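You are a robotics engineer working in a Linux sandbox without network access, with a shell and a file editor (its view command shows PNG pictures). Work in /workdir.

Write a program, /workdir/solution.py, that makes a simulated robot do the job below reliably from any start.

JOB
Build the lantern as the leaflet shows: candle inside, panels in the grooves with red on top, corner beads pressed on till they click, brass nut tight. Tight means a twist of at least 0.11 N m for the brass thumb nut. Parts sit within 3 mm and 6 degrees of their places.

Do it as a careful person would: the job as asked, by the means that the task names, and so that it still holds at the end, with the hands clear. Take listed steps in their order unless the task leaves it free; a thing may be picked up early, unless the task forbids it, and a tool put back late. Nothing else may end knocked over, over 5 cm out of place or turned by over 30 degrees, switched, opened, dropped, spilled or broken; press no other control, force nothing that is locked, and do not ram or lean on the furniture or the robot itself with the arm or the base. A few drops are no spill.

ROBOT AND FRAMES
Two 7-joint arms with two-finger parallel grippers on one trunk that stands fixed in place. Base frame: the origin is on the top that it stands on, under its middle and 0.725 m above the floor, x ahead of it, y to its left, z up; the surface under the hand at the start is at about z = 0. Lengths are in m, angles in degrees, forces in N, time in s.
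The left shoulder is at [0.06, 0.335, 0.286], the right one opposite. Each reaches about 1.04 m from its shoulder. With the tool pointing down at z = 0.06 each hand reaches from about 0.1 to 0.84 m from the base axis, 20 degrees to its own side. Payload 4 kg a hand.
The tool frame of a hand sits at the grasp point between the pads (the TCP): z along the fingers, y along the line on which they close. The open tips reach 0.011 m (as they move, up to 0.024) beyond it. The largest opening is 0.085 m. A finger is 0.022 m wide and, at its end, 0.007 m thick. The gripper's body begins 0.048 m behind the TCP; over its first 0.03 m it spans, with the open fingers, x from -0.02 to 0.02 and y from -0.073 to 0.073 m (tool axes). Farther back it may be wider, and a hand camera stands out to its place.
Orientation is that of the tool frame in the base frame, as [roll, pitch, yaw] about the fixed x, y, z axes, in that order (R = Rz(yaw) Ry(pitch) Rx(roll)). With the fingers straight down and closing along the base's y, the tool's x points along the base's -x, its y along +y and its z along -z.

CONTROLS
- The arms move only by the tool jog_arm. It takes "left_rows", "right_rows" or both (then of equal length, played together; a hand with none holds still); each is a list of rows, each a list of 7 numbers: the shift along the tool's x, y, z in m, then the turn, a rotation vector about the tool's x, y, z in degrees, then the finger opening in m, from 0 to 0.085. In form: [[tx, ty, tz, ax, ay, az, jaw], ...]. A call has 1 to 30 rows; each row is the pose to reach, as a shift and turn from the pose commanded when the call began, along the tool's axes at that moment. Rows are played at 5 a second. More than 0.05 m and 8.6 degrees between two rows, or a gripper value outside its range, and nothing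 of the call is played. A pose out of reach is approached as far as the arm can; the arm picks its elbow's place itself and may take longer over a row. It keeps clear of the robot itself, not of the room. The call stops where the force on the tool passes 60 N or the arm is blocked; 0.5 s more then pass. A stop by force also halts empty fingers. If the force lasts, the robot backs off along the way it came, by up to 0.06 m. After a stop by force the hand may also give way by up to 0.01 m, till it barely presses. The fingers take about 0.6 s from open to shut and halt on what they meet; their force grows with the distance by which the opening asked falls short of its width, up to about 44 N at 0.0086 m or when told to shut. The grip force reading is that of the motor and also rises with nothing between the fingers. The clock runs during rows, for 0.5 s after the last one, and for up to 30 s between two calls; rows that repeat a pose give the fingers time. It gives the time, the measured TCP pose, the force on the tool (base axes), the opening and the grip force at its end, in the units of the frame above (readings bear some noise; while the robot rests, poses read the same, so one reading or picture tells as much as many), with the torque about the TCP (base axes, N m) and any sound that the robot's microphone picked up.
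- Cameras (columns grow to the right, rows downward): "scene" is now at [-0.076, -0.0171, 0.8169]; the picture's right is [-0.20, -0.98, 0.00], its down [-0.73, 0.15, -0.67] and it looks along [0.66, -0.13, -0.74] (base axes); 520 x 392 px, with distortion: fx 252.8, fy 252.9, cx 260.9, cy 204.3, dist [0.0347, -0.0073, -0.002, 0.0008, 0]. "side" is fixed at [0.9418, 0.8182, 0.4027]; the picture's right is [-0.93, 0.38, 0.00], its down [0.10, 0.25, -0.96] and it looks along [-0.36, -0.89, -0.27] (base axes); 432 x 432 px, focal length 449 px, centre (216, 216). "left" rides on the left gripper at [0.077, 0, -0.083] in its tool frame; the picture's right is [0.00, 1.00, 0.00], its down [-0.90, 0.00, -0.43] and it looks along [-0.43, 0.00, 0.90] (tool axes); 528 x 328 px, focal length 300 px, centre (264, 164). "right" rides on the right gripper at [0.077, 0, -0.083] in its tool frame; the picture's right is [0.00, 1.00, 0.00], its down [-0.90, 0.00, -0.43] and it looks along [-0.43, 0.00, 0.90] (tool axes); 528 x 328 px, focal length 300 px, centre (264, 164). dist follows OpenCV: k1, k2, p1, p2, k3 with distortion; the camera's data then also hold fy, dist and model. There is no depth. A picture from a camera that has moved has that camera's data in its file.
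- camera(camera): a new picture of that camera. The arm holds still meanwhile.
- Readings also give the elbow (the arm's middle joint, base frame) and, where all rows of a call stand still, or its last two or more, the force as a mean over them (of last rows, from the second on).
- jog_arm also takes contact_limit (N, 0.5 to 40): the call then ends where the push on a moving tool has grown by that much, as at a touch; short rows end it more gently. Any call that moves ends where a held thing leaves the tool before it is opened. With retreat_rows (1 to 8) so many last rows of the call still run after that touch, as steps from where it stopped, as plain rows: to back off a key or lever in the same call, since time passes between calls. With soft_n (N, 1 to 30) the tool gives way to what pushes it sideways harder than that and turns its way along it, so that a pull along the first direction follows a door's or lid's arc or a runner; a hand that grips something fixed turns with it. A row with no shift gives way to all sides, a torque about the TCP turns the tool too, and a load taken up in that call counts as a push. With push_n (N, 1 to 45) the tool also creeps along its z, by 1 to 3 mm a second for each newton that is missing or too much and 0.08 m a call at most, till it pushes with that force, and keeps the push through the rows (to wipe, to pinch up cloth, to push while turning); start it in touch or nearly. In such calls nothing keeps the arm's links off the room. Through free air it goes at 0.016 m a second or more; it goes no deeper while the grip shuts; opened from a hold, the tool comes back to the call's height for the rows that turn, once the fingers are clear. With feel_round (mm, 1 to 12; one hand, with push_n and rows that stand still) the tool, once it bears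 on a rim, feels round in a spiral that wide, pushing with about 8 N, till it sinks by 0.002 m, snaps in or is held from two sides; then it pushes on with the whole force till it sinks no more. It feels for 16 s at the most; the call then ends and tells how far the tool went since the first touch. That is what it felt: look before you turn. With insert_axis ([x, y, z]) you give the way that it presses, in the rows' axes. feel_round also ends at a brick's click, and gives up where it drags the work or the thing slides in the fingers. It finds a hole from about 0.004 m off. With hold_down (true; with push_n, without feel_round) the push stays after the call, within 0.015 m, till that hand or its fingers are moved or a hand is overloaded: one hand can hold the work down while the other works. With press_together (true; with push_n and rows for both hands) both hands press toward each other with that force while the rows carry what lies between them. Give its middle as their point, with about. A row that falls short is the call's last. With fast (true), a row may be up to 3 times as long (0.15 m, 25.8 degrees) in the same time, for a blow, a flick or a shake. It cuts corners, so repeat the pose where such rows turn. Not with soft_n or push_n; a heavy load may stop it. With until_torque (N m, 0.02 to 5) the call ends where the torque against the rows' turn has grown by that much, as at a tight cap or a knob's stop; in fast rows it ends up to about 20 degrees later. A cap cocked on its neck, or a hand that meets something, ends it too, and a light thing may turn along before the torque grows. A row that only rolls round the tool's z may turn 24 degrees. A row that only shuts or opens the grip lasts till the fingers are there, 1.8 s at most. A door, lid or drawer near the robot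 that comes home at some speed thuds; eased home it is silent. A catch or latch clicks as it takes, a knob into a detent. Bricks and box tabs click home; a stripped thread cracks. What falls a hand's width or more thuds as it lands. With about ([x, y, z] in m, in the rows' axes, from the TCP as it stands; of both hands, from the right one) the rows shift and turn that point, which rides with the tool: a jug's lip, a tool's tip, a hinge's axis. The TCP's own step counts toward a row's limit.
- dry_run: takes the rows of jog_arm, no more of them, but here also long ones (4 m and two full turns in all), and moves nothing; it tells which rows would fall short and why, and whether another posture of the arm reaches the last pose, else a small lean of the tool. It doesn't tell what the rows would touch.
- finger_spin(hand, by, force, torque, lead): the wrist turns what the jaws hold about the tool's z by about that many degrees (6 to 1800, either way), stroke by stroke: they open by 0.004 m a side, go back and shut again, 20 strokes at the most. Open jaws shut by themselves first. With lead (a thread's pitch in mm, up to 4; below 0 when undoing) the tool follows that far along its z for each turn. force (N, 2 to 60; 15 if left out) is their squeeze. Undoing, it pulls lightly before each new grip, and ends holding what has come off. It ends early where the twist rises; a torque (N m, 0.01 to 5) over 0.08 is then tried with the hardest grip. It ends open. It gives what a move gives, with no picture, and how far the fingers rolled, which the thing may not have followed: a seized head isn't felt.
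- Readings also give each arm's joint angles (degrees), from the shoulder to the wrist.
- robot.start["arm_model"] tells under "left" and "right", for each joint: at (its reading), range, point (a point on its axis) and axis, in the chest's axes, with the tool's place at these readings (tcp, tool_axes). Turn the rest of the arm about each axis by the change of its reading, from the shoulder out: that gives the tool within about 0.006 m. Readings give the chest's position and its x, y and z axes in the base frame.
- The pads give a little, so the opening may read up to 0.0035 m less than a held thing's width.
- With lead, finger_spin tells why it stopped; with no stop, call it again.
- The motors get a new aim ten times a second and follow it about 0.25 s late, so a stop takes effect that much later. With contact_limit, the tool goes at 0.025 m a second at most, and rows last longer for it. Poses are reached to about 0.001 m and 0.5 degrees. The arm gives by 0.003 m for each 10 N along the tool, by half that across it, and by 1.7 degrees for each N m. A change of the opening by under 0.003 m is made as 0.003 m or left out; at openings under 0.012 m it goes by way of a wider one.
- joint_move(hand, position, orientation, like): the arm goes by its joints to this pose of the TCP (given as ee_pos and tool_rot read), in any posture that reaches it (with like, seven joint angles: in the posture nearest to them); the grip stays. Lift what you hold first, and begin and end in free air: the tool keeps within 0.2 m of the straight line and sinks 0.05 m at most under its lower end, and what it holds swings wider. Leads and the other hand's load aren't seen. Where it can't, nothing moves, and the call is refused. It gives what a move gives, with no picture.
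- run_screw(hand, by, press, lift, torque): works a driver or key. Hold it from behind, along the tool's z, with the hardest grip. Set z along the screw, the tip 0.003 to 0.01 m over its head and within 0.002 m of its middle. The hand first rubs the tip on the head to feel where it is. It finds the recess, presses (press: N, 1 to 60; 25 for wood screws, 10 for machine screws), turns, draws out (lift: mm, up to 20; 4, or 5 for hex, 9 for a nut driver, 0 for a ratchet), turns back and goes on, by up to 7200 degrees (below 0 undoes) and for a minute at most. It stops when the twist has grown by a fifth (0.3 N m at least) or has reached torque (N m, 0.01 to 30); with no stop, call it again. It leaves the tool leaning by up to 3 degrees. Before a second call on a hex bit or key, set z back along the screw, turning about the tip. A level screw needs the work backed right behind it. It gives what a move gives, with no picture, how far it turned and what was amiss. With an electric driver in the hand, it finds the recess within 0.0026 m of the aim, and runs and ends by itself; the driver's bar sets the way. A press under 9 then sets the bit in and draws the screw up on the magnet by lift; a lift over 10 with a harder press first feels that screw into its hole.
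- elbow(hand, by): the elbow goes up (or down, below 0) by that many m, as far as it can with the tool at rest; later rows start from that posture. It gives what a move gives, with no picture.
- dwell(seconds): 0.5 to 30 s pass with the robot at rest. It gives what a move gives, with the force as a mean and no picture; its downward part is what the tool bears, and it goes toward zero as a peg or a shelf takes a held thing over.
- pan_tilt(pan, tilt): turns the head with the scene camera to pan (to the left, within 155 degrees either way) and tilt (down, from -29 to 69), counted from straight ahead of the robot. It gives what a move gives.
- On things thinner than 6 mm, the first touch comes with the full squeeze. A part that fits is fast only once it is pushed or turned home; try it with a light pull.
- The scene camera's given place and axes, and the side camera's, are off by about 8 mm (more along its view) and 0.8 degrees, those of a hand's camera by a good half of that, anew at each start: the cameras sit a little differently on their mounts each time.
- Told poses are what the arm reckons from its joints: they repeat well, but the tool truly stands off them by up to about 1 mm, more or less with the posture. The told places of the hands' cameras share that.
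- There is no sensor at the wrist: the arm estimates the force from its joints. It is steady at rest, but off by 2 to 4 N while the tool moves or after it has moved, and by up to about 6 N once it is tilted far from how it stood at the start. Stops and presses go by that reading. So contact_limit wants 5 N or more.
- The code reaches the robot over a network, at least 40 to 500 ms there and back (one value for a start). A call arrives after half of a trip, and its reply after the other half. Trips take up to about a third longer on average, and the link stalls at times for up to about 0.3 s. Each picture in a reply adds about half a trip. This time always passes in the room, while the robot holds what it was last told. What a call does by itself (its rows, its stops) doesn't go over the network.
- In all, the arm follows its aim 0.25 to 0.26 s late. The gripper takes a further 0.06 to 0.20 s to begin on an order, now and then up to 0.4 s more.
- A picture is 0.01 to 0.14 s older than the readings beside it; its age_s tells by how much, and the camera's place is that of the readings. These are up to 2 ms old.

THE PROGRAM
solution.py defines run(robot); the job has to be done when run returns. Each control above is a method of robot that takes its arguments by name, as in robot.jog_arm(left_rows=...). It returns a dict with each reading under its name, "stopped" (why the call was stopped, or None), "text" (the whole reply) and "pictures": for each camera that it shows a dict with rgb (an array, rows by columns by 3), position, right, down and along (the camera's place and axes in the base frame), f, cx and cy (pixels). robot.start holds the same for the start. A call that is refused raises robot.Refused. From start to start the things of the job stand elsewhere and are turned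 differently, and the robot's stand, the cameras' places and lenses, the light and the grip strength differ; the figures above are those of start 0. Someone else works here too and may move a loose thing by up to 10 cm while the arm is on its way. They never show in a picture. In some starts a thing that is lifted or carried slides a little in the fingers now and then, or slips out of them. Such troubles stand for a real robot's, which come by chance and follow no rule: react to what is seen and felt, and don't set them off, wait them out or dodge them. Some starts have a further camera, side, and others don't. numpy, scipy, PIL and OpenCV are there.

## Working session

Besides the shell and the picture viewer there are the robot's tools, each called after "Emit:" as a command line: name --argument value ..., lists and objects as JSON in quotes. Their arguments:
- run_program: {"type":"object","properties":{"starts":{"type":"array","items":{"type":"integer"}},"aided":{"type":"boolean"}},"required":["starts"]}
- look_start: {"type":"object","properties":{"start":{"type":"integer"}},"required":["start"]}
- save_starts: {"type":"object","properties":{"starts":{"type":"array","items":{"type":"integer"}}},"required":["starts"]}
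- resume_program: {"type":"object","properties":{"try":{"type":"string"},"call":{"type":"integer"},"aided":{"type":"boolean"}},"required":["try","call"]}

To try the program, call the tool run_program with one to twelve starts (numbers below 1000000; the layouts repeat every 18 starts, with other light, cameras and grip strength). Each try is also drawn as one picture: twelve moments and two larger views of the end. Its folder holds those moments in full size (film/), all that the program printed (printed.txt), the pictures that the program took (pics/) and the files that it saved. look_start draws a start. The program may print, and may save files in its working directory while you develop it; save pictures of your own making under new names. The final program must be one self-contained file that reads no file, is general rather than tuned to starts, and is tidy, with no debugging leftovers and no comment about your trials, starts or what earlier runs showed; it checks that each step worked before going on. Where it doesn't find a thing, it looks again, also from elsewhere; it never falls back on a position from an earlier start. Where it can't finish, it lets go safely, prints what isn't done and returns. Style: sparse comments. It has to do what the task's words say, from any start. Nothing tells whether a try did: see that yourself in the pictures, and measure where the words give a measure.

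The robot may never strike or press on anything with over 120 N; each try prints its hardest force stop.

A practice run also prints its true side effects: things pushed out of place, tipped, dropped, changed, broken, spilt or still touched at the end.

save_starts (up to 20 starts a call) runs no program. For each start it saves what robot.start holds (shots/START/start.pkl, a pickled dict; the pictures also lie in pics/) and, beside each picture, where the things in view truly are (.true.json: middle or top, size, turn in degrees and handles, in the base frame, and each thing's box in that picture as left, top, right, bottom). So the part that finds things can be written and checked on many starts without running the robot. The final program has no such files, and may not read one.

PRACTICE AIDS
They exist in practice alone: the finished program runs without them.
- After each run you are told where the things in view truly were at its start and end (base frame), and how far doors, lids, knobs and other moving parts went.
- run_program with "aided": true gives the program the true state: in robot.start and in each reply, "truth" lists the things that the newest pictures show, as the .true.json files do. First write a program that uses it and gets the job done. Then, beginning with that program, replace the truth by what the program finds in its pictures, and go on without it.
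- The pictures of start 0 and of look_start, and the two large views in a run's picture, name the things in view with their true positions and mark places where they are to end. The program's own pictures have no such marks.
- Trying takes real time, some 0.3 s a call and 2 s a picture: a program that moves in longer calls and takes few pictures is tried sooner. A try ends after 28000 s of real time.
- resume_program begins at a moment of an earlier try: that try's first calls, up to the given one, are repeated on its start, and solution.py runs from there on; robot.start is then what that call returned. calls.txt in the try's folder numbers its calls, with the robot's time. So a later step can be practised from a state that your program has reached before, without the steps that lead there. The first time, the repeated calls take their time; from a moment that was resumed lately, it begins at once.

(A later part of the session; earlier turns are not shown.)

```bash
cd /workdir; cat src/50_plan.py src/40_hand.py
```

```text
# ---------------------------------------------------------------- planning

class Room:
    """The mat and what stands on it, as obstacles for a hand."""

    def __init__(self, mat, things):
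        self.mat = mat
        self.points = np.vstack([apply(thing.T, thing.kind.shape.cloud) for thing in things]
                                + [apply(thing.T, EAVES.cloud) for thing in things if thing.kind is FRAME])

    def floor(self, points, margin=2 * MM):
        return MAT_TOP * np.all(np.abs(apply(inv(self.mat), points)[..., :2]) < MAT_HALF + margin, -1)

    def clearance(self, shape, T):
        corners = apply(T, shape.points)
        near = np.all((self.points > corners.min(0) - 0.02) & (self.points < corners.max(0) + 0.02), 1)
        return shape.distance(apply(inv(T), self.points[near]))

    def cost(self, hand, T, width, opening, rise, margin=2.2 * MM):
        """The price of working at this pose and rising straight from it."""
        cost = max(hand.strain(T), hand.strain(shift(z=rise) @ T))
        if np.isinf(cost):
            return cost
        shut, wide = gripper(round(width / MM)), gripper(round(opening / MM))
        corners = np.vstack([apply(T, shut.points), apply(T, wide.points)])
        if (corners[:, 2] - self.floor(corners)).min() < 1.4 * MM:
            return np.inf
        clearance = self.clearance(wide, T)
        if clearance < margin:
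            return np.inf
        # The leaflet stands between the mat and the robot, on the right.
        low = corners[(corners[:, 2] < 0.28) & (corners[:, 1] < self.mat[1, 3] + 0.06)]
        overhang, lean = max(self.mat[0, 3] - MAT_HALF[0] - low[:, 0].min(initial=1), 0), tilt_of(T @ FLIP)
        if overhang > 0.03 and lean > 30:
            return np.inf
        return cost + 2 * max(1 - clearance / 0.012, 0) ** 2 + (overhang / 0.05) ** 2 + (lean / 50) ** 4

    def way_to_edge(self, start):
        """The roomiest way for a lying panel's middle to where the panel juts over the mat's near edge."""
        cells = np.stack(np.meshgrid(np.arange(-0.124, 0.2, 0.008), np.arange(-0.44, 0.44, 0.008), indexing="ij"), -1)
        grid = cells + self.mat[:2, 3]
        toll = 1 + (np.maximum(0.07 - cKDTree(self.points[:, :2]).query(grid)[0], 0) / 0.008) ** 3
        left = np.where((cells[..., 0] < -0.12) & (cells[..., 1] > 0.115), toll, 1e9)
        for _ in range(150):
            left = np.minimum(left, cv2.erode(left, np.ones((3, 3))) + toll)
        way = [start[:2]]
        while len(way) < 150 and (len(way) < 2 or left[cell] > toll[cell]):
            near = np.linalg.norm(grid - way[-1], axis=2) < 0.012
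            cell = np.unravel_index(np.where(near, left, np.inf).argmin(), left.shape)
            way.append(grid[cell])
        return np.array(way)

    def free_spots(self, near, radius):
        """Places on the mat with room round them, the best first."""
        grid = [apply(self.mat, (x, y, 0)) * (1, 1, 0) + Z * MAT_TOP
                for x in np.arange(-0.09, 0.1, 0.03) for y in np.arange(-0.36, 0.37, 0.04)]
        room = np.array([np.hypot(*(self.points - p)[:, :2].T).min() for p in grid]) - radius
        order = np.argsort([0.05 * np.linalg.norm(p - near) - min(r, 0.07) for p, r in zip(grid, room)])
        return [grid[k] for k in order if room[k] > 0.018]


Plan = collections.namedtuple("Plan", "cost hand grasp opening start goal final scoop", defaults=[False, ()])


@functools.lru_cache(None)
def grasps(kind, pitches):
    """Tool poses in the thing's frame, each with its price and opening, the plainest first."""
    options = []
    for pitch, back, spare in itertools.product(pitches, (0, 2.5, 5, 7.5), (14, 8)):
        if abs(pitch) < 25:
            depth = kind.depth - 0.011 * abs(np.sin(np.radians(pitch))) - back * MM
        else:
            depth = min(kind.depth, 0.38 * kind.width) - back * MM
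        if depth < -1.6 * MM or kind is NUT and not pitch and back > 2.5:
            continue
        asides = [(0, 0)] + [(0, 25), (0, 50)] * (kind is POST and abs(pitch) > 25)
        for aside, lower in asides + [(-4, 0), (4, 0)] * (not kind.sides and (kind is not NUT or pitch != 0)):
            grasp = (shift(z=kind.hold - lower * MM) @ FLIP @ turn(Y, pitch)
                     @ shift(aside * MM, 0, depth - tip(kind.width)))
            cost = 0.8 * (abs(pitch) / 12) ** 0.8 + abs(aside) / 4 + lower / 25 + back / 3 + (14 - spare) / 5
            options.append((cost, grasp, kind.width + spare * MM))
    return sorted(options, key=lambda option: option[0])


def spins(kind, T):
    """The poses that look the same as T and leave the fingers about level."""
    if not kind.sides:
        T = along(T[:3, 3], T[:3, 2])
        T = T @ turn(Z, -yaw_of(T) * (tilt_of(T) < 14))
    poses = np.array([T @ turn(Z, angle) for angle in range(0, 360, 360 // (kind.sides or 24))])
    return poses[np.abs(poses[:, 2, 1]) < {0: 0.25, 2: 0.85, 4: 0.72}[kind.sides]]


def plan(room, hands, kind, start, goal, pitches, stroke=0.0):
    """The best way to move a thing from start to goal in one grasp, or None."""
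    best = None
    ends = (spins(kind, start), 0.03), (spins(kind, goal), max(stroke + 0.012, 0.03))
    for cost, grasp, opening in grasps(kind, pitches):
        if best and cost > best.cost:
            break
        steep = [(poses[(poses @ grasp)[:, 2, 2] < -0.55], rise) for poses, rise in ends]
        for hand in hands if all(len(poses) for poses, _ in steep) else ():
            total, chosen = cost, []
            for poses, rise in steep:
                prices = [room.cost(hand, T @ grasp, kind.width, opening, rise) for T in poses]
                total += min(prices)
                chosen.append(poses[np.argmin(prices)])
                if total >= (best.cost if best else np.inf):
                    break
            else:
                best = Plan(total, hand, grasp, opening, *chosen)
    return best


STEEP = (0, -8, 8, -15, 15, -22, 22)
HALFWAY = (-45, 45, -36, 36, -54, 54)
SLANTED = STEEP + HALFWAY + tuple(sign * pitch for pitch in (70, 80, 90, 100, 110, 120, 135) for sign in (-1, 1))


def resting(kind, spot, yaw=0.0, tilt=0.0):
    """A pose just above the mat, with the middle over the spot."""
    T = turn(Z, yaw) @ turn(Y, tilt) @ shift(z=-kind.middle)
    return pose(spot) @ shift(z=MM - apply(T, kind.shape.points)[:, 2].min()) @ T


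def panel_holds(T, opening):
    """Ways to take a fallen panel by its rim: price, grasp, the tool's pose as it shuts and its poses before that.

    To scoop, the lower fingertip goes under an edge and raises it till the panel is in line with the fingers."""
    for angle, aside, roll in itertools.product(range(0, 360, 45), (0, -15, 15, -30, 30), (0, 180)):
        reach = {0: 0.054, 90: 0.0465}.get(angle % 180, 0.06)
        rim = T @ shift(z=PANEL.middle) @ turn(Y, angle) @ shift(aside * MM, 0, reach)
        rim, facing = rim @ turn(Z, 180 * (rim[2, 1] < 0)), FLIP @ turn(Z, roll)
        shut = facing @ shift(z=-tip(PANEL.width))
        for depth in (36, 22, 12) if reach < 0.06 or not aside else ():
            tool = rim @ shift(z=-depth * MM) @ shut
            yield abs(aside) / 30 + (36 - depth) / 12, inv(T) @ tool, tool, ()
        for lift, sink in itertools.product((20, 32, 45, 55), (6, 4, 2.4)) if reach < 0.06 else ():
            inward = sink / np.tan(np.radians(lift)) + 2.5
            scoop = [rim @ shift(0, -(1.5 + sink) * MM, out * MM) @ turn(X, -lift) @ shift(0, opening / 2, tip(opening)) @ facing
                     for out in (8 - inward, -inward)]
            tool = rim @ shift(z=-2 * reach) @ turn(X, -lift) @ shift(0, 0.01, 2 * reach - 0.014) @ shut
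            yield abs(aside) / 30 + 6 - sink / 2 + lift / 30, inv(T) @ rim @ shift(z=-0.01) @ shut, tool, scoop


def plan_to_rack(room, hands, T, slots, opening=0.02):
    """The best way to stand a fallen panel in the rack, with its red end as near the top as may be; or None."""
    # A panel whose red end points at the robot is the easier to turn up.
    stances = [(price, slot @ shift(z=height) @ turn(Y, angle) @ turn(Z, spin) @ shift(z=-PANEL.middle))
               for angle, height, price in ((0, 0.054, 0), (-90, 0.0465, 15), (90, 0.0465, 30), (180, 0.054, 45))
               for slot in slots for spin in (0, 180)]
    options = []
    for (price, grasp, tool, scoop), hand in itertools.product(panel_holds(T, opening), hands):
        if tool[2, 2] < -0.5:
            first = scoop[0] if scoop else tool
            for P in (*scoop[::-1], tool, first @ shift(z=-0.03)):
                price += room.cost(hand, P, PANEL.width, opening, 0) / 2 if price < np.inf else 0
            options += [Plan(price + extra + room.cost(hand, goal @ grasp, PANEL.width, opening, 0.04), hand, grasp, opening,
                             tool @ inv(grasp), goal, scoop=scoop)
                        for extra, goal in stances if price < np.inf and (goal @ grasp)[2, 2] < -0.5]
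    return min((option for option in options if option.cost < np.inf), key=lambda option: option.cost, default=None)


def plan_drag(room, hands, thing):
    """The hand, and its poses, that can pull a lying panel furthest towards the mat's near edge."""
    way = np.pad(room.way_to_edge(thing.middle) - thing.middle[:2], ((0, 0), (0, 1)))
    way = np.vstack([way[:-2:3], way[-1]])
    options = []
    for (x, z), hand, yaw in itertools.product(((0, 0), (25, 0), (-25, 0), (0, 30), (0, -30)), hands, range(0, 360, 30)):
        spot = apply(thing.T, (x * MM, 0, PANEL.middle + z * MM)) + 2 * MM * Z
        poses = [hand.within_reach(down(p + Z * tip(0), yaw), p) for p in spot + way]
        costs = list(itertools.takewhile(np.isfinite, (room.cost(hand, T, 0, 0, 0.03) for T in poses)))
        options.append((max(costs, default=0) + np.hypot(x, z) / 10 - 2 * len(costs), hand, poses[:len(costs)]))
    return min(options, key=lambda option: option[0])[1:]


def route(room, hands, thing, goal, slots):
    """The next move for a thing: to the goal if it can, else to a better stance on the mat; or None."""
    kind = thing.kind
    pitches = (0,) if kind is NUT else STEEP + HALFWAY * (kind is POST and thing.fallen)
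    direct = plan(room, hands, kind, thing.T, goal, pitches, kind.stroke)
    if direct:
        return direct._replace(final=True)
    if kind is PANEL:
        return plan_to_rack(room, hands, thing.T, slots) if thing.fallen else None
    places = room.free_spots(thing.middle, kind.radius)[:10]
    for spot in places if kind is not POST else ():
        upright = plan(room, hands, kind, thing.T, resting(kind, spot), SLANTED)
        if upright:
            return upright
    for spot in places:
        options = []
        for lying in (resting(kind, spot, yaw, 90) for yaw in range(0, 360, 30)):
            if room.clearance(kind.shape, lying) > 0.01 and room.floor(apply(lying, kind.shape.points)).all():
                after = goal if kind is POST else resting(kind, spot)
                second = plan(room, hands, kind, shift(z=-MM) @ lying, after, HALFWAY)
                first = second and plan(room, hands, kind, thing.T, lying, SLANTED)
                if first:
                    options.append(first._replace(cost=first.cost + second.cost))
        if options:
            return min(options, key=lambda option: option.cost)
    return None


# ---------------------------------------------------------------- hands

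class Trouble(Exception):
    """A step went wrong and may be tried again."""


class Stuck(Exception):
    """The job cannot go on."""


class Hand:
    def __init__(self, robot, side):
        self.robot, self.side = robot, side
        self.sign = 1 if side == "left" else -1
        self.shoulder = np.array([0.06, 0.335 * self.sign, 0.286])
        self.mount, self.offset, self.lever, self.mat = MOUNT.copy(), np.zeros(3), np.zeros(3), None
        self.bias, self.knack, self.clicks = np.zeros(3), np.zeros(3), 0
        self.read(robot.start)
        self.aim, self.jaw = self.at.copy(), 0.085
        self.load = self.held = self.refuge = None
        self.shunned, self.fell_short = [], False

    def read(self, reply):
        self.reply = reply
        get = lambda name: reply[f"{self.side}_{name}"]
        turned = Rotation.from_euler("xyz", get("tool_rot"), degrees=True).as_matrix()
        self.at, self.elbow = pose(get("ee_pos") - self.bias, turned), np.array(get("elbow"))
        self.force, self.twist, self.opening = np.array(get("contact_force")), get("wrist_torque")[2], get("opening")
        self.joints = get("joint angles")
        self.clicks += any(word in line for line in reply["text"].splitlines() if line.startswith("heard")
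                           for word in ("snap", "click"))

    def order(self, control, **arguments):
        try:
            self.read(getattr(self.robot, control)(**arguments))
        except self.robot.Refused as refusal:
            raise Trouble(f"a move was refused ({refusal})")
        return self.reply["stopped"]

    def look(self):
        return View(self.robot.camera(camera=self.side)["pictures"][self.side], self)

    def align(self, views):
        """Relates the camera's told poses to the tool's readings, by a shift in either frame."""
        terms = np.vstack([np.c_[np.eye(3), view.told[:3, :3]] for view in views] + [np.diag([0.4] * 3 + [0.1] * 3)])
        misses = np.concatenate([view.reading - view.told[:3, 3] for view in views] + [np.zeros(6)])
        self.offset, self.lever = np.split(np.linalg.lstsq(terms, misses, rcond=None)[0], 2)

    def bearing(self, T):
        x, y, _ = T[:3, 3] - self.shoulder
        return np.degrees(np.arctan2(y, x))

    def posture(self, T):
        """With the elbow up: how much further the arm could reach, and the forearm's direction."""
        wrist = apply(T, -WRIST * Z)
        stretch, line = np.linalg.norm(wrist - self.shoulder), unit(wrist - self.shoulder)
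        droop = np.arccos(np.clip((FOREARM ** 2 + stretch ** 2 - UPPER_ARM ** 2) / (2 * FOREARM * stretch), -1, 1))
        forearm = line * np.cos(droop) + unit(line * line[2] - Z) * np.sin(droop)
        return min(0.714 - stretch, 0.55 * (wrist[2] - FOREARM * forearm[2] - 0.41)), forearm

    def strain(self, T):
        """How awkward a pose is for the arm; infinite beyond its limits."""
        spare, forearm = self.posture(T)
        if spare < 0 or np.linalg.norm(apply(T, -WRIST * Z) - self.shoulder) < 0.27:
            return np.inf
        x, y, z = forearm @ T[:3, :3]
        bend, roll = np.degrees([np.arccos(z), np.arctan2(y, x)])
        upright = wrap(yaw_of(T @ FLIP) - self.bearing(T) + 180)
        if not 25 < bend < 108 or max(abs(roll), abs(upright)) > 150 or abs(roll - upright) > 110:
            return np.inf
        failures = sum(gap(P, T) < 0.012 and np.abs(P - T).max() < 0.4 for P in self.shunned)
        return (max(0.044 - spare, 0) / 0.04) ** 2 + (roll / 140) ** 4 + 1.5 * failures

    def within_reach(self, T, pivot, spare=0.0):
        """The pose, leant outwards about the pivot as far as the arm needs."""
        axis = unit(np.cross(pivot - self.shoulder, Z))
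        leant = (pose(pivot) @ turn(axis, angle) @ pose(-pivot) @ T for angle in range(46))
        return next((P for P in leant if self.posture(P)[0] > spare), T)

    def swivel(self):
        """How far the elbow has swung off its highest place."""
        line = unit(apply(self.at, -WRIST * Z) - self.shoulder)
        arm, up = self.elbow - self.shoulder, unit(Z - line * line[2])
        return np.degrees(np.arctan2(abs(arm @ np.cross(up, line)), arm @ up))

    def heading(self, T):
        """The tool's yaw, counted the way round that the wrist allows."""
        middle = self.bearing(T) + self.sign * 176
        return middle + wrap(yaw_of(T @ FLIP) - middle)

    def path(self, start, end, step=0.045):
        yaws = self.heading(start), self.heading(end)
        if abs(yaws[1] - yaws[0]) > 345:
            yaws = yaws[0], yaws[0] + wrap(yaws[1] - yaws[0])
        leans = [rotvec(turn(Z, -yaw) @ T @ FLIP) for yaw, T in zip(yaws, (start, end))]
        swing = abs(yaws[1] - yaws[0]) + np.linalg.norm(leans[1] - leans[0])
        count = int(np.ceil(max(gap(start, end) / step, swing / 8.2, 1) - 1e-6))
        mix = lambda a, b, s: a + (b - a) * s
        return [flat(mix(start[:3, 3], end[:3, 3], s), mix(*yaws, s)) @ nudge([0, 0, 0, *np.radians(mix(*leans, s))])
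                @ FLIP for s in np.arange(1, count + 1) / count]

    def track(self, *corners, step):
        legs = [(a, b) for a, b in zip(corners, corners[1:]) if not np.allclose(a, b)]
        return [corners[0], *(T for leg in legs for T in self.path(*leg, step))]

    def play(self, poses, jaw, **options):
        rows = [[*map(float, (inv(self.aim) @ T)[:3, 3]), *map(float, rotvec(inv(self.aim) @ T)), float(jaw)]
                for T in poses]
        stopped, self.jaw = self.order("jog_arm", **{self.side + "_rows": rows}, **options), jaw
        adrift = gap(self.at, poses[-1]) > 4 * MM and np.linalg.norm(self.force) < 6
        self.aim = self.at.copy() if stopped or adrift else poses[-1]
        if self.load and (self.opening < self.load.kind.width - 2.5 * MM or "left the tool" in (stopped or "")):
            self.load.lost_at, name, self.load = self.at[:3, 3], self.load.kind.name, None
            raise Trouble(f"the {name} left the fingers")
        return stopped

    def move(self, *targets, jaw=None, step=0.045, rest=0, **options):
        """Goes through the targets in straight lines; returns why it stopped early, if it did."""
        poses = [self.aim]
        for target in targets or [self.aim]:
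            poses += self.path(poses[-1], target, step)
        poses = poses[1:] + [poses[-1]] * rest
        for first in range(0, len(poses), 30):
            stopped = self.play(poses[first:first + 30], self.jaw if jaw is None else jaw, **options)
            if stopped:
                return stopped
        return None

    def go(self, *targets, **options):
        """A move that should meet nothing."""
        stopped = self.move(*targets, **options)
        if stopped or gap(self.at, targets[-1]) > 6 * MM:
            self.fell_short = not stopped
            raise Trouble(f"the {self.side} arm did not get there ({stopped or 'out of reach'})")

    def swing(self, *targets, jaw=None):
        """A long move, in legs between which the elbow is put up again."""
        poses = self.track(self.aim, *targets, step=0.045)[1:] or [targets[-1]]
        while poses:
            if self.swivel() > 20:
                self.order("elbow", hand=self.side, by=0.3)
            count = next((k for k, T in enumerate(poses) if angle_between(self.aim, T) > 75), len(poses))
            self.go(*poses[:count], jaw=jaw, step=0.046)
            poses = poses[count:]

    def unwind(self):
        """Brings an empty arm that fell short, or is bent over backwards, into the plain posture."""
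        if not self.load and (self.fell_short or self.joints[5] < 0 or abs(self.joints[0]) > 100 and self.joints[1] < 0):
            self.move(shift(z=max(0.38 - self.aim[2, 3], 0)) @ self.aim)
            self.fell_short = False
            self.order("joint_move", hand=self.side, position=[0.5, 0.4 * self.sign, 0.38], orientation=[180, 0, 0],
                       like=[-8, 25, 0, 65, 0, 90, 8])
            self.aim = self.at.copy()

    def settle(self, target, point, within=0.65 * MM):
        """Works off what friction leaves between the target and a point that rides with the tool."""
        for _ in range(3):
            miss = apply(target, point) - apply(self.at, point)
            if np.hypot(*miss[:2]) < within and abs(miss[2]) < 1.2 * MM:
                break
            self.go(pose(miss * np.clip(1 - 0.5 * MM / np.linalg.norm(miss), 0.5, 1)) @ self.aim)
        self.aim = target.copy()
```

```bash
cd /workdir; cat src/10_geom.py src/20_shape.py src/25_models.py
```

```text
"""Builds the festive lantern in the leaflet's order, guided by the two hand cameras."""
import collections
import functools
import itertools

import cv2
import numpy as np
from scipy.spatial import ConvexHull, cKDTree
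from scipy.spatial.transform import Rotation

MM = 0.001
X, Y, Z = np.eye(3)


# ---------------------------------------------------------------- poses

def unit(v):
    return v / np.maximum(np.linalg.norm(v, axis=-1, keepdims=True), 1e-12)


def pose(p=(0, 0, 0), R=np.eye(3)):
    T = np.eye(4)
    T[:3, :3], T[:3, 3] = R, p
    return T


def shift(x=0.0, y=0.0, z=0.0):
    return pose((x, y, z))


def turn(axis, degrees):
    return pose(R=cv2.Rodrigues(np.radians(degrees) * np.asarray(axis, float))[0])


def nudge(x):
    return pose(x[:3], cv2.Rodrigues(np.array(x[3:6], float))[0])


def inv(T):
    return pose(-T[:3, :3].T @ T[:3, 3], T[:3, :3].T)


def apply(T, points):
    return np.asarray(points) @ T[:3, :3].T + T[:3, 3]


def rotvec(T):
    return Rotation.from_matrix(T[:3, :3]).as_rotvec(degrees=True)


def wrap(angle, period=360.0):
    return (angle + period / 2) % period - period / 2


def yaw_of(T):
    return np.degrees(np.arctan2(T[1, 0] - T[0, 1], T[0, 0] + T[1, 1]))


def tilt_of(T):
    return np.degrees(np.arctan2(np.hypot(T[0, 2], T[1, 2]), T[2, 2]))


def flat(p, yaw=0.0):
    return pose(p) @ turn(Z, yaw)


def along(p, axis):
    """The pose at p whose z runs along the axis and whose y is level."""
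    return flat(p, np.degrees(np.arctan2(axis[1], axis[0]))) @ turn(Y, np.degrees(np.arctan2(np.hypot(*axis[:2]), axis[2])))


def gap(a, b):
    return np.linalg.norm(a[:3, 3] - b[:3, 3])


def angle_between(a, b):
    return np.linalg.norm(rotvec(inv(a) @ b))


FLIP = turn(Y, 180)


def down(p, yaw=0.0, lean=0.0):
    """Tool pointing down; at yaw 0 the fingers close along y and the camera is on the robot's side."""
    return flat(p, yaw) @ FLIP @ turn(Y, lean)


# ---------------------------------------------------------------- shapes

def box(x, y, z):
    spans = [s if np.ndim(s) else (-s / 2, s / 2) for s in (x, y, z)]
    return np.array([(a, b, c) for a in spans[0] for b in spans[1] for c in spans[2]]) * MM


def lathe(profile, sides=24):
    a = np.arange(sides) * 2 * np.pi / sides
    return np.vstack([np.c_[r * np.cos(a), r * np.sin(a), np.full(sides, z)] for r, z in profile]) * MM


def square(side, z, x=0.0, y=0.0):
    return np.array([(x + a * side / 2, y + b * side / 2, z) for a, b in ((1, 1), (-1, 1), (-1, -1), (1, -1))]) * MM


class Shape:
    """Convex solids plus outlines drawn on faces (anticlockwise); `blind` solids only hide things."""

    def __init__(self, solids, loops=(), blind=(), crease=50, tone=None):
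        self.tone, self.solids = tone, [*solids, *blind]
        self.points = np.vstack(self.solids)
        self.centre = (self.points.min(0) + self.points.max(0)) / 2
        self.size = np.linalg.norm(self.points - self.centre, axis=1).max() + MM
        self.planes = [np.unique(ConvexHull(s).equations.round(7), axis=0) for s in self.solids]
        edges = []
        for solid in solids:
            hull = ConvexHull(solid)
            for i, others in enumerate(hull.neighbors):
                for k, j in enumerate(others):
                    n1, n2 = hull.equations[[i, j], :3]
                    if j > i and n1 @ n2 < 0.9999:
                        a, b = solid[np.delete(hull.simplices[i], k)]
                        edges.append([*a, *b, *n1, *n2, n1 @ n2 < np.cos(np.radians(crease))])
        for loop in loops:
            n = unit(np.cross(loop[1] - loop[0], loop[2] - loop[1]))
            edges += [[*a, *b, *n, *n, True] for a, b in zip(loop, np.roll(loop, -1, 0))]
        edges = np.array(edges, float).reshape(-1, 13)
        self.a, self.b, self.n1, self.n2 = (edges[:, k:k + 3] for k in (0, 3, 6, 9))
        self.sharp = edges[:, 12] > 0

    def cloud(self):
        """Points that fill the shape, some 6 mm apart."""
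        parts = [self.points]
        for solid, planes in zip(self.solids, self.planes):
            axes = (np.linspace(a, b, int((b - a) / (7 * MM)) + 2) for a, b in zip(solid.min(0), solid.max(0)))
            grid = np.stack(np.meshgrid(*axes), -1).reshape(-1, 3)
            parts.append(grid[(grid @ planes[:, :3].T + planes[:, 3]).max(1) < 1e-6])
        points = np.vstack(parts)
        return points[np.unique((points / (3 * MM)).round(), axis=0, return_index=True)[1]]

    def distance(self, points):
        """A lower bound on the distance to the nearest of the points."""
        return min((planes[:, :3] @ points.T + planes[:, 3:]).max(0).min(initial=1.0) for planes in self.planes)

    def hides(self, eye, points, slack=0.25 * MM):
        hidden = np.zeros(len(points), bool)
        if not (np.linalg.norm(np.cross(self.centre - eye, unit(points - eye)), axis=1) < self.size).any():
            return hidden
        for planes in self.planes:
            start = planes[:, :3] @ eye + planes[:, 3] + slack
            rate = (points - eye) @ planes[:, :3].T
            t = -start / np.where(np.abs(rate) < 1e-12, 1e-12, rate)
            enter = np.where(rate < 0, t, 0).max(1)
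            leave = np.where(rate >= 0, t, 1).min(1)
            hidden |= np.maximum(enter, 0) < np.minimum(leave, 1)
        return hidden


CORNERS = [(52, 52), (52, -52), (-52, -52), (-52, 52)]
MAT_TOP, BASE_TOP, MAT_HALF = 9 * MM, 25 * MM, np.array([146, 406]) * MM

# Mean and spread of log green, red/green and blue/green, relative to the mat's colour.
COLOURS = {"mat": ((-0.12, 0.01, 0.01), (0.2, 0.03, 0.04)), "table": ((-0.1, 0.15, -0.21), (0.16, 0.03, 0.05)),
           "pale": ((-0.35, 0.08, -0.07), (0.25, 0.06, 0.08)), "wood": ((-0.85, 0.3, -0.2), (0.33, 0.08, 0.11)),
           "red": ((-1.3, 1.1, 0.1), (0.5, 0.3, 0.17)), "blue": ((-1.4, -0.1, 0.7), (0.45, 0.3, 0.2)),
           "slate": ((-0.85, -0.11, 0.19), (0.25, 0.05, 0.06)), "brass": ((-0.6, 0.25, -0.8), (0.45, 0.1, 0.27)),
           "wax": ((0.17, -0.03, 0.08), (0.15, 0.035, 0.04))}


class Kind:
    """A part of the kit, with its origin in the middle of the face it stands on; sizes are given in mm.

    grip: its width between the fingers, the height at which they hold it, how far their tips go past that and how
    far it can slide in them; fit: how far it goes into its place, its play there and what may be left of the way
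    once it is in; middle: the height of its bulk; sides: how many ways round it fits, 0 if it is round;
    tilts: the ways it may lie; split: the height at which its second colour begins."""

    def __init__(self, name, shape, colours=(), grip=(0, 0, 0, 0), fit=(0, 0, 0), middle=0, sides=0, tilts=(0,),
                 split=np.inf):
        self.name, self.shape, self.colours, self.sides, self.tilts = name, shape, colours, sides, tilts
        self.width, self.hold, self.depth, self.slack = np.array(grip) * MM
        self.stroke, self.play, self.rest = np.array(fit) * MM
        self.middle, self.split = middle * MM, split * MM
        self.radius = np.hypot(*shape.points[:, :2].T).max()


def post_shape():
    ribs = [np.vstack([box((2 * a, 9 * a), (2 * b, 9 * b), (0, 106)),
                       box((3.5 * a, 9 * a), (3.5 * b, 9 * b), (106, 110))]) for a in (1, -1) for b in (1, -1)]
    return Shape([*ribs, lathe([(3, 110), (3, 129), (1.7, 132)], 12), box(7.7, 7.7, (-12, 0))],
                 blind=[box(17, 17, (0, 106)), box(10, 10, (0, 110))])


BASE = Kind("base", Shape(
    [box(136, 136, (-16, 0))],
    [*(square(8.3, 0, *c) for c in CORNERS), lathe([(19.4, 8.4)], 32), lathe([(23.7, 8.4)], 32)],
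    [lathe([(23.5, 0), (23.5, 8.2)])]), ["wood"], sides=4)
CANDLE = Kind("candle", Shape(
    [lathe([(18.75, 0), (18.75, 41.5)], 32), lathe([(3, 41.5), (4.5, 48.5), (0.8, 61)], 12)]),
    ["wax"], (37.5, 26, 11, 24), (8.4, 0.7, 3.5), middle=21, tilts=(0, 18, 90))
POST = Kind("post", post_shape(), ["wood", "brass"], (18, 86, 16, 28), (12, 0.35, 6), middle=55, sides=4,
            split=111)
STRIPE = np.array([(46, -1.5, 43.2), (46, -1.5, 45.6), (-46, -1.5, 45.6), (-46, -1.5, 43.2)]) * MM
PANEL = Kind("panel", Shape([box(93, 3, (0, 108))], [STRIPE, STRIPE * (-1, -1, 1)]), ["blue", "red"], (3, 68, 16, 30),
             (110, 0.8, 35), middle=54, sides=2, split=44)
FRAME = Kind("top frame", Shape(
    [box(136, 136, (0, 10)), box(22, 22, (10, 30)), lathe([(3, 30), (3, 59.5), (2, 61)], 12)],
    [*(square(8.5, 10, *c) for c in CORNERS), *(square(26, 10, a * 22 / 52, b * 22 / 52) for a, b in CORNERS)]),
    ["wood"], (22, 21, 8, 15), (22, 0.9, 4), middle=10, sides=4)
BEAD = Kind("bead", Shape(
    [lathe([(8, 0), (9.9, 4), (9.9, 15), (4.8, 20)])], [lathe([(3.8, 0)], 12)[::-1]], crease=180, tone=(1, -1, -0.6)),
    ["red"], (20, 10, 7, 12), (12, 0.9, 6), middle=10, tilts=(0, 25, 90, 134, 180))
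ROOF = Kind("roof", Shape(
    [np.vstack([square(84.6, 0), square(84.6, 3.5), square(30, 23)]), box(30, 30, (23, 40))], [square(7.6, 40)]),
    ["slate"], (30, 32, 6.5, 13), (15, 0.9, 4), middle=15, sides=4)
NUT = Kind("nut", Shape(
    [lathe([(13.1, 0), (13.1, 15.5)]), lathe([(12, 15.5), (12, 18), (2, 29)])], [lathe([(3.8, 0)], 12)[::-1]],
    crease=180), ["brass"], (26.4, 9, 6, 13), (11, 0.9, 9.6), middle=11, tilts=(0, 23, 90, 131))
RACKS = {POST: Kind("rack", Shape([box(40, 66, (0, 14))])), PANEL: Kind("rack", Shape([box(60, 60, (0, 21))]))}
EAVES = Shape([], blind=[box(136, y, (-110, 0)) for y in ((-68, -66), (66, 68))]
              + [box(x, 136, (-110, 0)) for x in ((-68, -66), (66, 68))])

UPPER_ARM, FOREARM, WRIST = 0.4208, 0.3143, 0.3095
MOUNT = pose((0.077, 0, -0.083)) @ turn(Z, 90) @ turn(X, -25.47)


def tip(opening):
    """How far the fingertips reach beyond the TCP."""
    return np.sqrt(0.0571 ** 2 - (opening / 2 - 0.0054) ** 2) - 0.0330


def finger_solids(opening):
    y, z = opening / MM / 2, tip(opening) / MM
    side = [box(22.5, (y, y + 7), (z - 38, z)),
            np.vstack([box(16, (y, y + 13), (z - 8, z - 6)), box(18, (y, y + 15), (z - 42, z - 40))]),
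            box(28, (y, y + 26), (z - 54, z - 39)),
            np.vstack([box(38, (y, y + 14), (z - 62, z - 46)), box(38, (4, 22), (-70, -50))]),
            np.vstack([box(16, (y + 14, y + 28), (z - 52, z - 42)), box(16, (45, 66 + y / 5), (-75, -60))])]
    return side + [s * (1, -1, 1) for s in side]


@functools.lru_cache(None)
def fingers(opening_mm):
    return Shape([], blind=finger_solids(opening_mm * MM))


@functools.lru_cache(None)
def gripper(opening_mm):
    """The whole hand, with its camera and the wrist."""
    return Shape([], blind=[*finger_solids(opening_mm * MM), box(42, 80, (-100, -38)),
                            lathe([(39, -98), (48, -150), (48, -350)], 12),
                            box((-55, 0), 60, (-124, -80)), box((0, 102), 30, (-125, -74)),
                            box((0, 85), 96, (-187, -140))])
```

```bash
cd /workdir; cat src/30_view.py src/35_find.py
```

```text
# ---------------------------------------------------------------- pictures and model fitting

def sample(image, uv):
    """The image's values at a table of pixel positions."""
    if not uv.size:
        return np.zeros((*uv.shape[:-1], *image.shape[2:]))
    return cv2.remap(image, uv.astype(np.float32), None, cv2.INTER_LINEAR, borderMode=cv2.BORDER_REPLICATE)


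def hidden(eye, points, things):
    """Which points these (shape, pose) pairs hide from the eye."""
    mask = np.zeros(len(points), bool)
    for shape, T in things:
        back = inv(T)
        mask |= shape.hides(apply(back, eye), apply(back, points), -0.5 * MM)
    return mask


class View:
    def __init__(self, picture, hand):
        self.rgb = np.ascontiguousarray(picture["rgb"])
        self.img = cv2.GaussianBlur(self.rgb.astype(np.float32), (0, 0), 0.6)
        self.f, self.centre = picture["f"], np.array([picture["cx"], picture["cy"]]) - 0.5
        self.size = np.array(self.rgb.shape[1::-1])
        self.hand, self.opening, self.reading = hand, hand.opening, hand.at[:3, 3] + hand.bias
        told = pose(picture["position"], np.c_[picture["right"], picture["down"], picture["along"]])
        u, _, vt = np.linalg.svd(told[:3, :3])
        told[:3, :3] = u @ vt
        self.told = told @ inv(MOUNT)

    @property
    def tool(self):
        return pose(self.hand.offset - self.hand.bias) @ self.told @ pose(self.hand.lever)

    @property
    def cam(self):
        return self.tool @ self.hand.mount

    def pixels(self, local):
        return local[..., :2] / np.maximum(local[..., 2:], 1e-4) * self.f + self.centre

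    def project(self, points):
        return self.pixels(apply(inv(self.cam), points))

    def scale(self, point):
        return self.f / np.linalg.norm(point - self.cam[:3, 3])

    def inside(self, uv, margin=0):
        return np.all((uv >= margin) & (uv <= self.size - 1 - margin), -1)

    def colours(self, uv):
        return sample(self.img, uv)

    def cover(self, things):
        """The pixels that these (shape, pose) pairs cover."""
        mask = np.zeros(self.rgb.shape[:2], np.uint8)
        for shape, T in things:
            for solid in shape.solids:
                uv = np.clip(self.project(apply(T, solid)), -2000, 2000)
                cv2.fillConvexPoly(mask, cv2.convexHull(np.round(uv * 8).astype(np.int32)), 1, shift=3)
        return mask

    def shows(self, points, others=()):
        """Which points are in the picture and behind neither the fingers nor other things."""
        things = [(fingers(round(self.opening / MM)), self.tool), *others]
        return self.inside(self.project(points), 3) & ~hidden(self.cam[:3, 3], points, things)


def outline(view, shape, T, spacing=4.0):
    """Points on the edges that a shape shows (in its own frame), their outward normals in the picture,
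    and whether each is on the silhouette."""
    local = inv(view.cam) @ T
    eye = inv(local)[:3, 3]
    sight = unit(eye - shape.a)
    f1, f2 = (sight * shape.n1).sum(1), (sight * shape.n2).sum(1)
    rim = (f1 > 0) != (f2 > 0)
    use = np.flatnonzero(rim | (shape.sharp & (np.minimum(f1, f2) > 0.12)))
    ua, ub = (view.pixels(apply(local, e[use])) for e in (shape.a, shape.b))
    length = np.minimum(np.linalg.norm(ub - ua, axis=1), 600)
    count = np.where(length > 1.0, np.maximum(length // spacing - 1, 1), 0).astype(int)
    row = np.repeat(np.arange(len(use)), count)
    part = (np.arange(len(row)) - np.repeat(np.cumsum(count) - count, count) + 1) / (count[row] + 1)
    edge = use[row]
    points = shape.a[edge] + part[:, None] * (shape.b[edge] - shape.a[edge])
    normals = unit((ub - ua)[row]) @ np.array([[0, 1], [-1, 0]])
    out = view.pixels(apply(local, points + MM * unit(shape.n1 + shape.n2)[edge])) - view.pixels(apply(local, points))
    normals *= np.where((out * normals).sum(1) < 0, -1, 1)[:, None]
    seen = ~shape.hides(eye, points)
    return points[seen], normals[seen], rim[edge][seen]


def edge_profiles(view, shape, uv, normals, rim, steps):
    """Edge strength along each normal. A shape's tone is the colour direction in which it stands out."""
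    along = normals @ np.array([[0, 1], [-1, 0]])
    span = np.r_[steps[0] - 1, steps[0] - 0.5, steps, steps[-1] + 0.5, steps[-1] + 1]
    line = uv[:, None] + span[None, :, None] * normals[:, None]
    colour = sum(view.colours(line + k * along[:, None]) for k in (-1.0, 0, 1.0)) / 3
    change = colour[:, :-4] - colour[:, 4:]
    strength = np.linalg.norm(change, axis=2)
    if shape.tone is not None:
        strength[rim] = np.maximum(change[rim] @ unit(np.array(shape.tone, float)), 0)
    return strength


def find_edges(view, shape, uv, normals, rim, reach):
    steps = np.arange(-reach - 0.5, reach + 0.6, 0.5)
    g = edge_profiles(view, shape, uv, normals, rim, steps)
    left, mid, right = g[:, :-2], g[:, 1:-1], g[:, 2:]
    score = np.where((mid >= left) & (mid > right), np.sqrt(mid), 0) * np.exp(-0.7 * (steps[1:-1] / reach) ** 2)
    best, rows = score.argmax(1), np.arange(len(g))
    a, b, c = left[rows, best], mid[rows, best], right[rows, best]
    offset = steps[1:-1][best] + 0.25 * np.clip((a - c) / np.minimum(a - 2 * b + c, -1e-6), -1, 1)
    return offset, np.where(score[rows, best] > 0, np.clip((b - 5) / 15, 0, 1), 0)


class Fit:
    """Fits parameters so that modelled edges meet those in the pictures.

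    `scene(x)` lists (view, shape, pose, things that may hide it); `spread` is the prior of x."""

    def __init__(self, scene, spread, reaches=(8, 5, 3, 2, 2), x=None):
        spread = np.array(spread, float)
        self.x = np.zeros(len(spread)) if x is None else np.array(x, float)
        for reach in reaches:
            marks = [self.measure(*term, reach) for term in scene(self.x)]
            trust = np.concatenate([m[3] for m in marks])

            def misses(x):
                return np.concatenate([((view.project(apply(T, m[0])) - m[2]) * m[1]).sum(1)
                                       for (view, _, T, _), m in zip(scene(x), marks)])

            miss = misses(self.x)
            J = np.array([misses(self.x + 1e-3 * d) - miss for d in np.diag(spread)]).T * 1e3
            step, left = np.zeros(len(spread)), miss
            for scale in (reach, reach / 2, reach / 3, reach / 4):
                weight = 0.5 * trust / (1 + (left / scale) ** 2) ** 2
                H = J.T @ (J * weight[:, None]) + np.eye(len(spread))
                step = -np.linalg.solve(H, J.T @ (weight * miss) + self.x / spread)
                left = miss + J @ step
            self.x = self.x + step * spread
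        hit = trust * np.exp(-0.5 * (left / 0.9) ** 2)
        self.hits = np.split(hit, np.cumsum([len(m[3]) for m in marks])[:-1])
        self.count, self.quality = len(hit), hit.sum() / max(len(hit), 8)

    @staticmethod
    def measure(view, shape, T, others, reach):
        points, normals, rim = outline(view, shape, T)
        seen = view.shows(apply(T, points), others)
        points, normals, rim = points[seen], normals[seen], rim[seen]
        uv = view.project(apply(T, points))
        offset, trust = find_edges(view, shape, uv, normals, rim, reach)
        return points, normals, uv + offset[:, None] * normals, trust




# ---------------------------------------------------------------- finding things

DIRECTIONS = np.arange(12) * np.pi / 6


class Thing:
    def __init__(self, kind, T, score=1.0):
        self.kind, self.T, self.score = kind, T, score
        self.fast, self.blocked, self.presses, self.lost_at = False, False, 0, None

    @property
    def middle(self):
        return apply(self.T, Z * self.kind.middle)

    def way_out(self, tool):
        return -tool[:3, 2] if self.kind is PANEL and self.fallen else Z

    @property
    def fallen(self):
        return bool(self.kind.sides and tilt_of(self.T) > 20)


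def bodies(things):
    return [(thing.kind.shape, thing.T) for thing in things]


def mat_colour(views):
    pixels = np.vstack([view.img[::3, ::3].reshape(-1, 3) for view in views])
    low, high = np.percentile(pixels[:, 2], (80, 93))
    return np.median(pixels[(pixels[:, 2] >= low) & (pixels[:, 2] <= high)], 0)


@functools.lru_cache(12)
def colour_classes(view):
    r, g, b = np.moveaxis(np.log((view.img + 6) / (view.hand.mat + 6)), 2, 0).astype(np.float32)
    odds = {name: (1 + sum(((c - m) / s) ** 2 for c, m, s in zip((g, r - g, b - g), mean, spread)) / 12) ** -7.5
            / np.float32(np.prod(spread) ** 0.7) for name, (mean, spread) in COLOURS.items()}
    total = sum(odds.values()) + 0.02
    return {name: (p / total).astype(np.float32) for name, p in odds.items()}


def likeness(view, colours):
    return sum(colour_classes(view)[name] for name in colours)


@functools.lru_cache(12)
def clear_pixels(view):
    mask = 1 - cv2.dilate(view.cover([(fingers(round(view.opening / MM)), view.tool)]), np.ones((3, 3), np.uint8))
    mask[[0, -1]] = mask[:, [0, -1]] = 0
    return mask.astype(np.float32)


@functools.lru_cache(8)
def edge_maps(view, kind, slack):
    """For each direction, where an edge is near: first any edge, then one with the kind's colour behind it."""
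    gx, gy = (cv2.Sobel(view.img, cv2.CV_32F, dx, 1 - dx, scale=0.25) for dx in (1, 0))
    xx, xy, yy = (gx * gx).sum(2), (gx * gy).sum(2), (gy * gy).sum(2)
    like, disc = likeness(view, kind.colours), cv2.getStructuringElement(cv2.MORPH_ELLIPSE, (2 * slack + 1,) * 2)
    plain, own = [], []
    for c, s in zip(np.cos(DIRECTIONS).tolist(), np.sin(DIRECTIONS).tolist()):
        across = np.maximum(c * c * xx + 2 * c * s * xy + s * s * yy, 0)
        edge = np.clip((np.sqrt(across) - np.sqrt(np.maximum(xx + yy - across, 0)) - 3) / 15, 0, 1) * clear_pixels(view)
        plain.append(edge)
        own.append(edge * (0.2 + 0.8 * cv2.warpAffine(like, np.array([[1, 0, 2 * c], [0, 1, 2 * s]]), view.size)))
    maps = [cv2.blur(cv2.dilate(m, disc), disc.shape) * clear_pixels(view) for m in plain + own]
    return np.stack(maps).reshape(-1)


def sweep(views, kind, T, shifts, slack, others):
    """How well the kind's outline at T, shifted over the table, meets edges in the pictures."""
    total, count = np.zeros(len(shifts)), np.zeros(len(shifts))
    for view in views:
        points, normals, rim = outline(view, kind.shape, T, max(4, slack * view.scale(T[:3, 3]) * 2))
        points = apply(T, points)
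        seen = ~hidden(view.cam[:3, 3], points, others)
        uv = view.project(points[seen] + shifts[:, None])
        u, v = np.moveaxis(np.clip(uv + 0.5, 0, view.size - 1).astype(int), 2, 0)
        layer = np.round(np.arctan2(normals[:, 1], normals[:, 0]) / DIRECTIONS[1]).astype(int) % 12 + 12 * rim
        maps = edge_maps(view, kind, max(1, round(slack * view.scale(T[:3, 3] * (1, 1, 0)) * 0.7)))
        total += maps[(layer[seen] * view.size[1] + v) * view.size[0] + u].sum(1)
        count += clear_pixels(view)[v, u].sum(1)
    return total / (count + 8)


def refine(views, kind, T, others=(), reaches=(4, 3, 2, 2), spread=(0.004, 0.08)):
    """Fits a thing's pose; its score tells how well edges and colour agree."""
    centre = pose(apply(T, Z * kind.middle))
    moved = lambda x: centre @ nudge(x) @ inv(centre) @ T
    fit = Fit(lambda x: [(view, kind.shape, moved(x), others) for view in views], np.repeat(spread, 3), reaches)
    T, like, area = moved(fit.x), 0.0, 30.0
    bulks = [apply(P, shape.cloud.mean(0)) for shape, P in others]
    for view in views:
        eye = view.cam[:3, 3]
        nearer = [other for other, bulk in zip(others, bulks)
                  if bulk[2] > T[2, 3] and np.linalg.norm(bulk - eye) < np.linalg.norm(centre[:3, 3] - eye)]
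        mask = view.cover([(kind.shape, T)]) * (1 - view.cover(nearer)) * clear_pixels(view)
        like, area = like + (mask * likeness(view, kind.colours)).sum(), area + mask.sum()
    thing = Thing(kind, T, fit.quality * fit.count / (fit.count + 6) * min(1.0, like / area / 0.5))
    thing.fit = fit
    return thing


def stances(kind, levels):
    """The poses in which a thing may rest, with its middle over the origin."""
    for tilt in kind.tilts:
        if kind.sides:
            yaws = np.arange(0, 360 / kind.sides, 6 if kind.radius > 0.03 else 15)
        else:
            yaws = np.arange(0, 360, 360 if tilt % 180 == 0 else 45 if tilt < 45 else 20)
        for yaw in yaws:
            T = turn(Z, yaw) @ turn(Y, tilt) @ shift(z=-kind.middle)
            lowest = apply(T, kind.shape.points)[:, 2].min()
            yield from (shift(z=level - lowest) @ T for level in levels)


def match(views, kind, spot, radius, levels, others=(), keep=4):
    """The best fit of a thing of this kind within the radius of a spot."""
    slack = max(1.5 * MM, 0.06 * kind.radius)
    steps = np.arange(-(radius // slack), radius // slack + 1) * slack
    shifts = np.array([(x, y, 0) for x in steps for y in steps if np.hypot(x, y) <= radius])
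    views = [view for view in views if view.inside(view.project([*spot[:2], levels[0]]), -radius * view.scale(spot))]
    found = []
    for T in stances(kind, levels):
        T = shift(*spot[:2]) @ T
        scores = sweep(views, kind, T, shifts, slack, others)
        found.append((scores.max(), pose(shifts[scores.argmax()]) @ T))
    found.sort(key=lambda item: -item[0])
    best = [T for _, T in found[:keep]] + [next(T for _, T in found if tilt_of(T) < 1)]
    reaches = (8, 5, 3, 2, 2) if slack > 2 * MM else (4, 3, 2, 2)
    return max((refine(views, kind, T, others, reaches) for T in best),
               key=lambda thing: thing.score + 0.04 * (tilt_of(thing.T) < 8))


def spots(views, kind, area, known, count):
    """Places where the kind's colour gathers and is not due to known things."""
    cell = 3 * MM
    grid = np.stack(np.meshgrid(*(np.arange(*span, cell) for span in area)), -1)
    layers = []
    for z in {POST: (0.05, 0.09, 0.12), PANEL: (0.08, 0.11)}.get(kind, [MAT_TOP + kind.middle]):
        like = seen = 0
        for view in views:
            uv = view.project(np.dstack([grid, np.full(grid.shape[:2], z)]))
            free = clear_pixels(view) * (1 - cv2.dilate(view.cover(bodies(known)), np.ones((5, 5), np.uint8)))
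            like, seen = like + sample(likeness(view, kind.colours) * free, uv), seen + sample(free, uv)
        layers.append(like / (seen + 0.3))
    layer, size = np.min(layers, 0), min(kind.radius, 0.03 if kind is PANEL else 1) / cell
    score = cv2.GaussianBlur(layer, (0, 0), size / 2.5) - 0.7 * cv2.GaussianBlur(layer, (0, 0), size * 1.2)
    found = []
    while len(found) < count and score.max() > 0.04:
        spot = grid.reshape(-1, 2)[score.argmax()]
        score[np.linalg.norm(grid - spot, axis=2) < 1.3 * size * cell + 0.004] = 0
        found.append(np.r_[spot, MAT_TOP])
    return found


def find(views, kind, area, known, levels, count=1, least=0.5):
    """Up to `count` things of this kind, the surest first."""
    found = []
    while len(found) < count:
        tried = []
        for spot in spots(views, kind, area, known + found, 7):
            radius = 0.032 if kind in (POST, PANEL) else max(0.012, 0.4 * kind.radius)
            thing = match(views, kind, spot, radius, levels, bodies(known + found))
            if all(np.linalg.norm(thing.middle - other.middle) > 0.015 for other in known + found):
                tried.append(thing)
                if thing.score > least + 0.1:
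                    break
        if not tried or max(thing.score for thing in tried) < least:
            break
        found.append(max(tried, key=lambda thing: thing.score))
    return found


def evidence(view, kind, area, known):
    """For each of the kind's colours, how much each pixel speaks for a thing that is not yet known."""
    alike = [thing for thing in known if set(thing.kind.colours) & set(kind.colours)]
    table = view.cover([(Shape([box(*(np.array(area) / MM), 1)]), np.eye(4))])
    free = table * (1 - cv2.dilate(view.cover(bodies(alike)), np.ones((7, 7), np.uint8)))
    bare = 1 - view.cover(bodies(known))
    return np.dstack([(likeness(view, [colour]) * free - 0.35 * bare) * clear_pixels(view) for colour in kind.colours])


def find_fallen(views, kind, area, known, random=np.random.default_rng(0)):
    """A thing in any pose: poses are bred to cover as much as they can of its unexplained colours."""
    points = random.permutation(kind.shape.cloud)[:70]
    paint, points = (points[:, 2] > kind.split).astype(int), points - Z * kind.middle
    faces = np.prod(np.ptp(kind.shape.points, axis=0)) / np.ptp(kind.shape.points, axis=0)
    maps = [evidence(view, kind, area, known) for view in views]

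    def merit(places, turns):
        R = turns.as_matrix()
        cloud = places[:, None] + points @ R.transpose(0, 2, 1)
        total = np.minimum(cloud[..., 2].min(1), 0) * 5
        for view, weights in zip(views, maps):
            u, v = np.moveaxis(np.clip(view.project(cloud) + 0.5, 0, view.size - 1).astype(int), 2, 0)
            sight = places - view.cam[:3, 3]
            size = np.abs(np.einsum("ni,nij->nj", sight, R)) @ faces / np.linalg.norm(sight, axis=1) ** 3
            total += weights[v, u, paint].mean(1) * size
        return total

    def breed():
        places = np.c_[random.uniform(*np.transpose(area), (6000, 2)), 0.01 + 0.16 * random.random(6000) ** 2]
        turns = Rotation.from_quat(random.normal(size=(6000, 4)))
        for spread in np.geomspace(1, 0.03, 24):
            parents = np.argsort(-merit(places, turns))[:60].repeat(20)
            change = random.normal(size=(1200, 6)) * spread * (np.arange(1200) % 20 > 0)[:, None]
            places, turns = places[parents] + 0.015 * change[:, :3], turns[parents] * Rotation.from_rotvec(0.4 * change[:, 3:])
        return pose(places[0], turns[0].as_matrix())

    found = []
    for T in (breed() for _ in range(3)):
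        guesses = [T] if kind is PANEL else []
        if kind is POST:
            guesses = [along(T[:3, 3], way * T[:3, 2]) @ turn(Z, roll) for way in (1, -1) for roll in (0, 30, 60)]
        found += [refine(views, kind, P @ shift(z=-kind.middle), bodies(known), (8, 5, 3, 2, 2)) for P in guesses]
        if kind is not POST:
            level = max(apply(T @ shift(z=-kind.middle), kind.shape.points)[:, 2].min(), 0)
            found.append(match(views, kind, T[:3, 3], 0.012, [level], bodies(known)))
    return max(found, key=lambda thing: thing.score)
```

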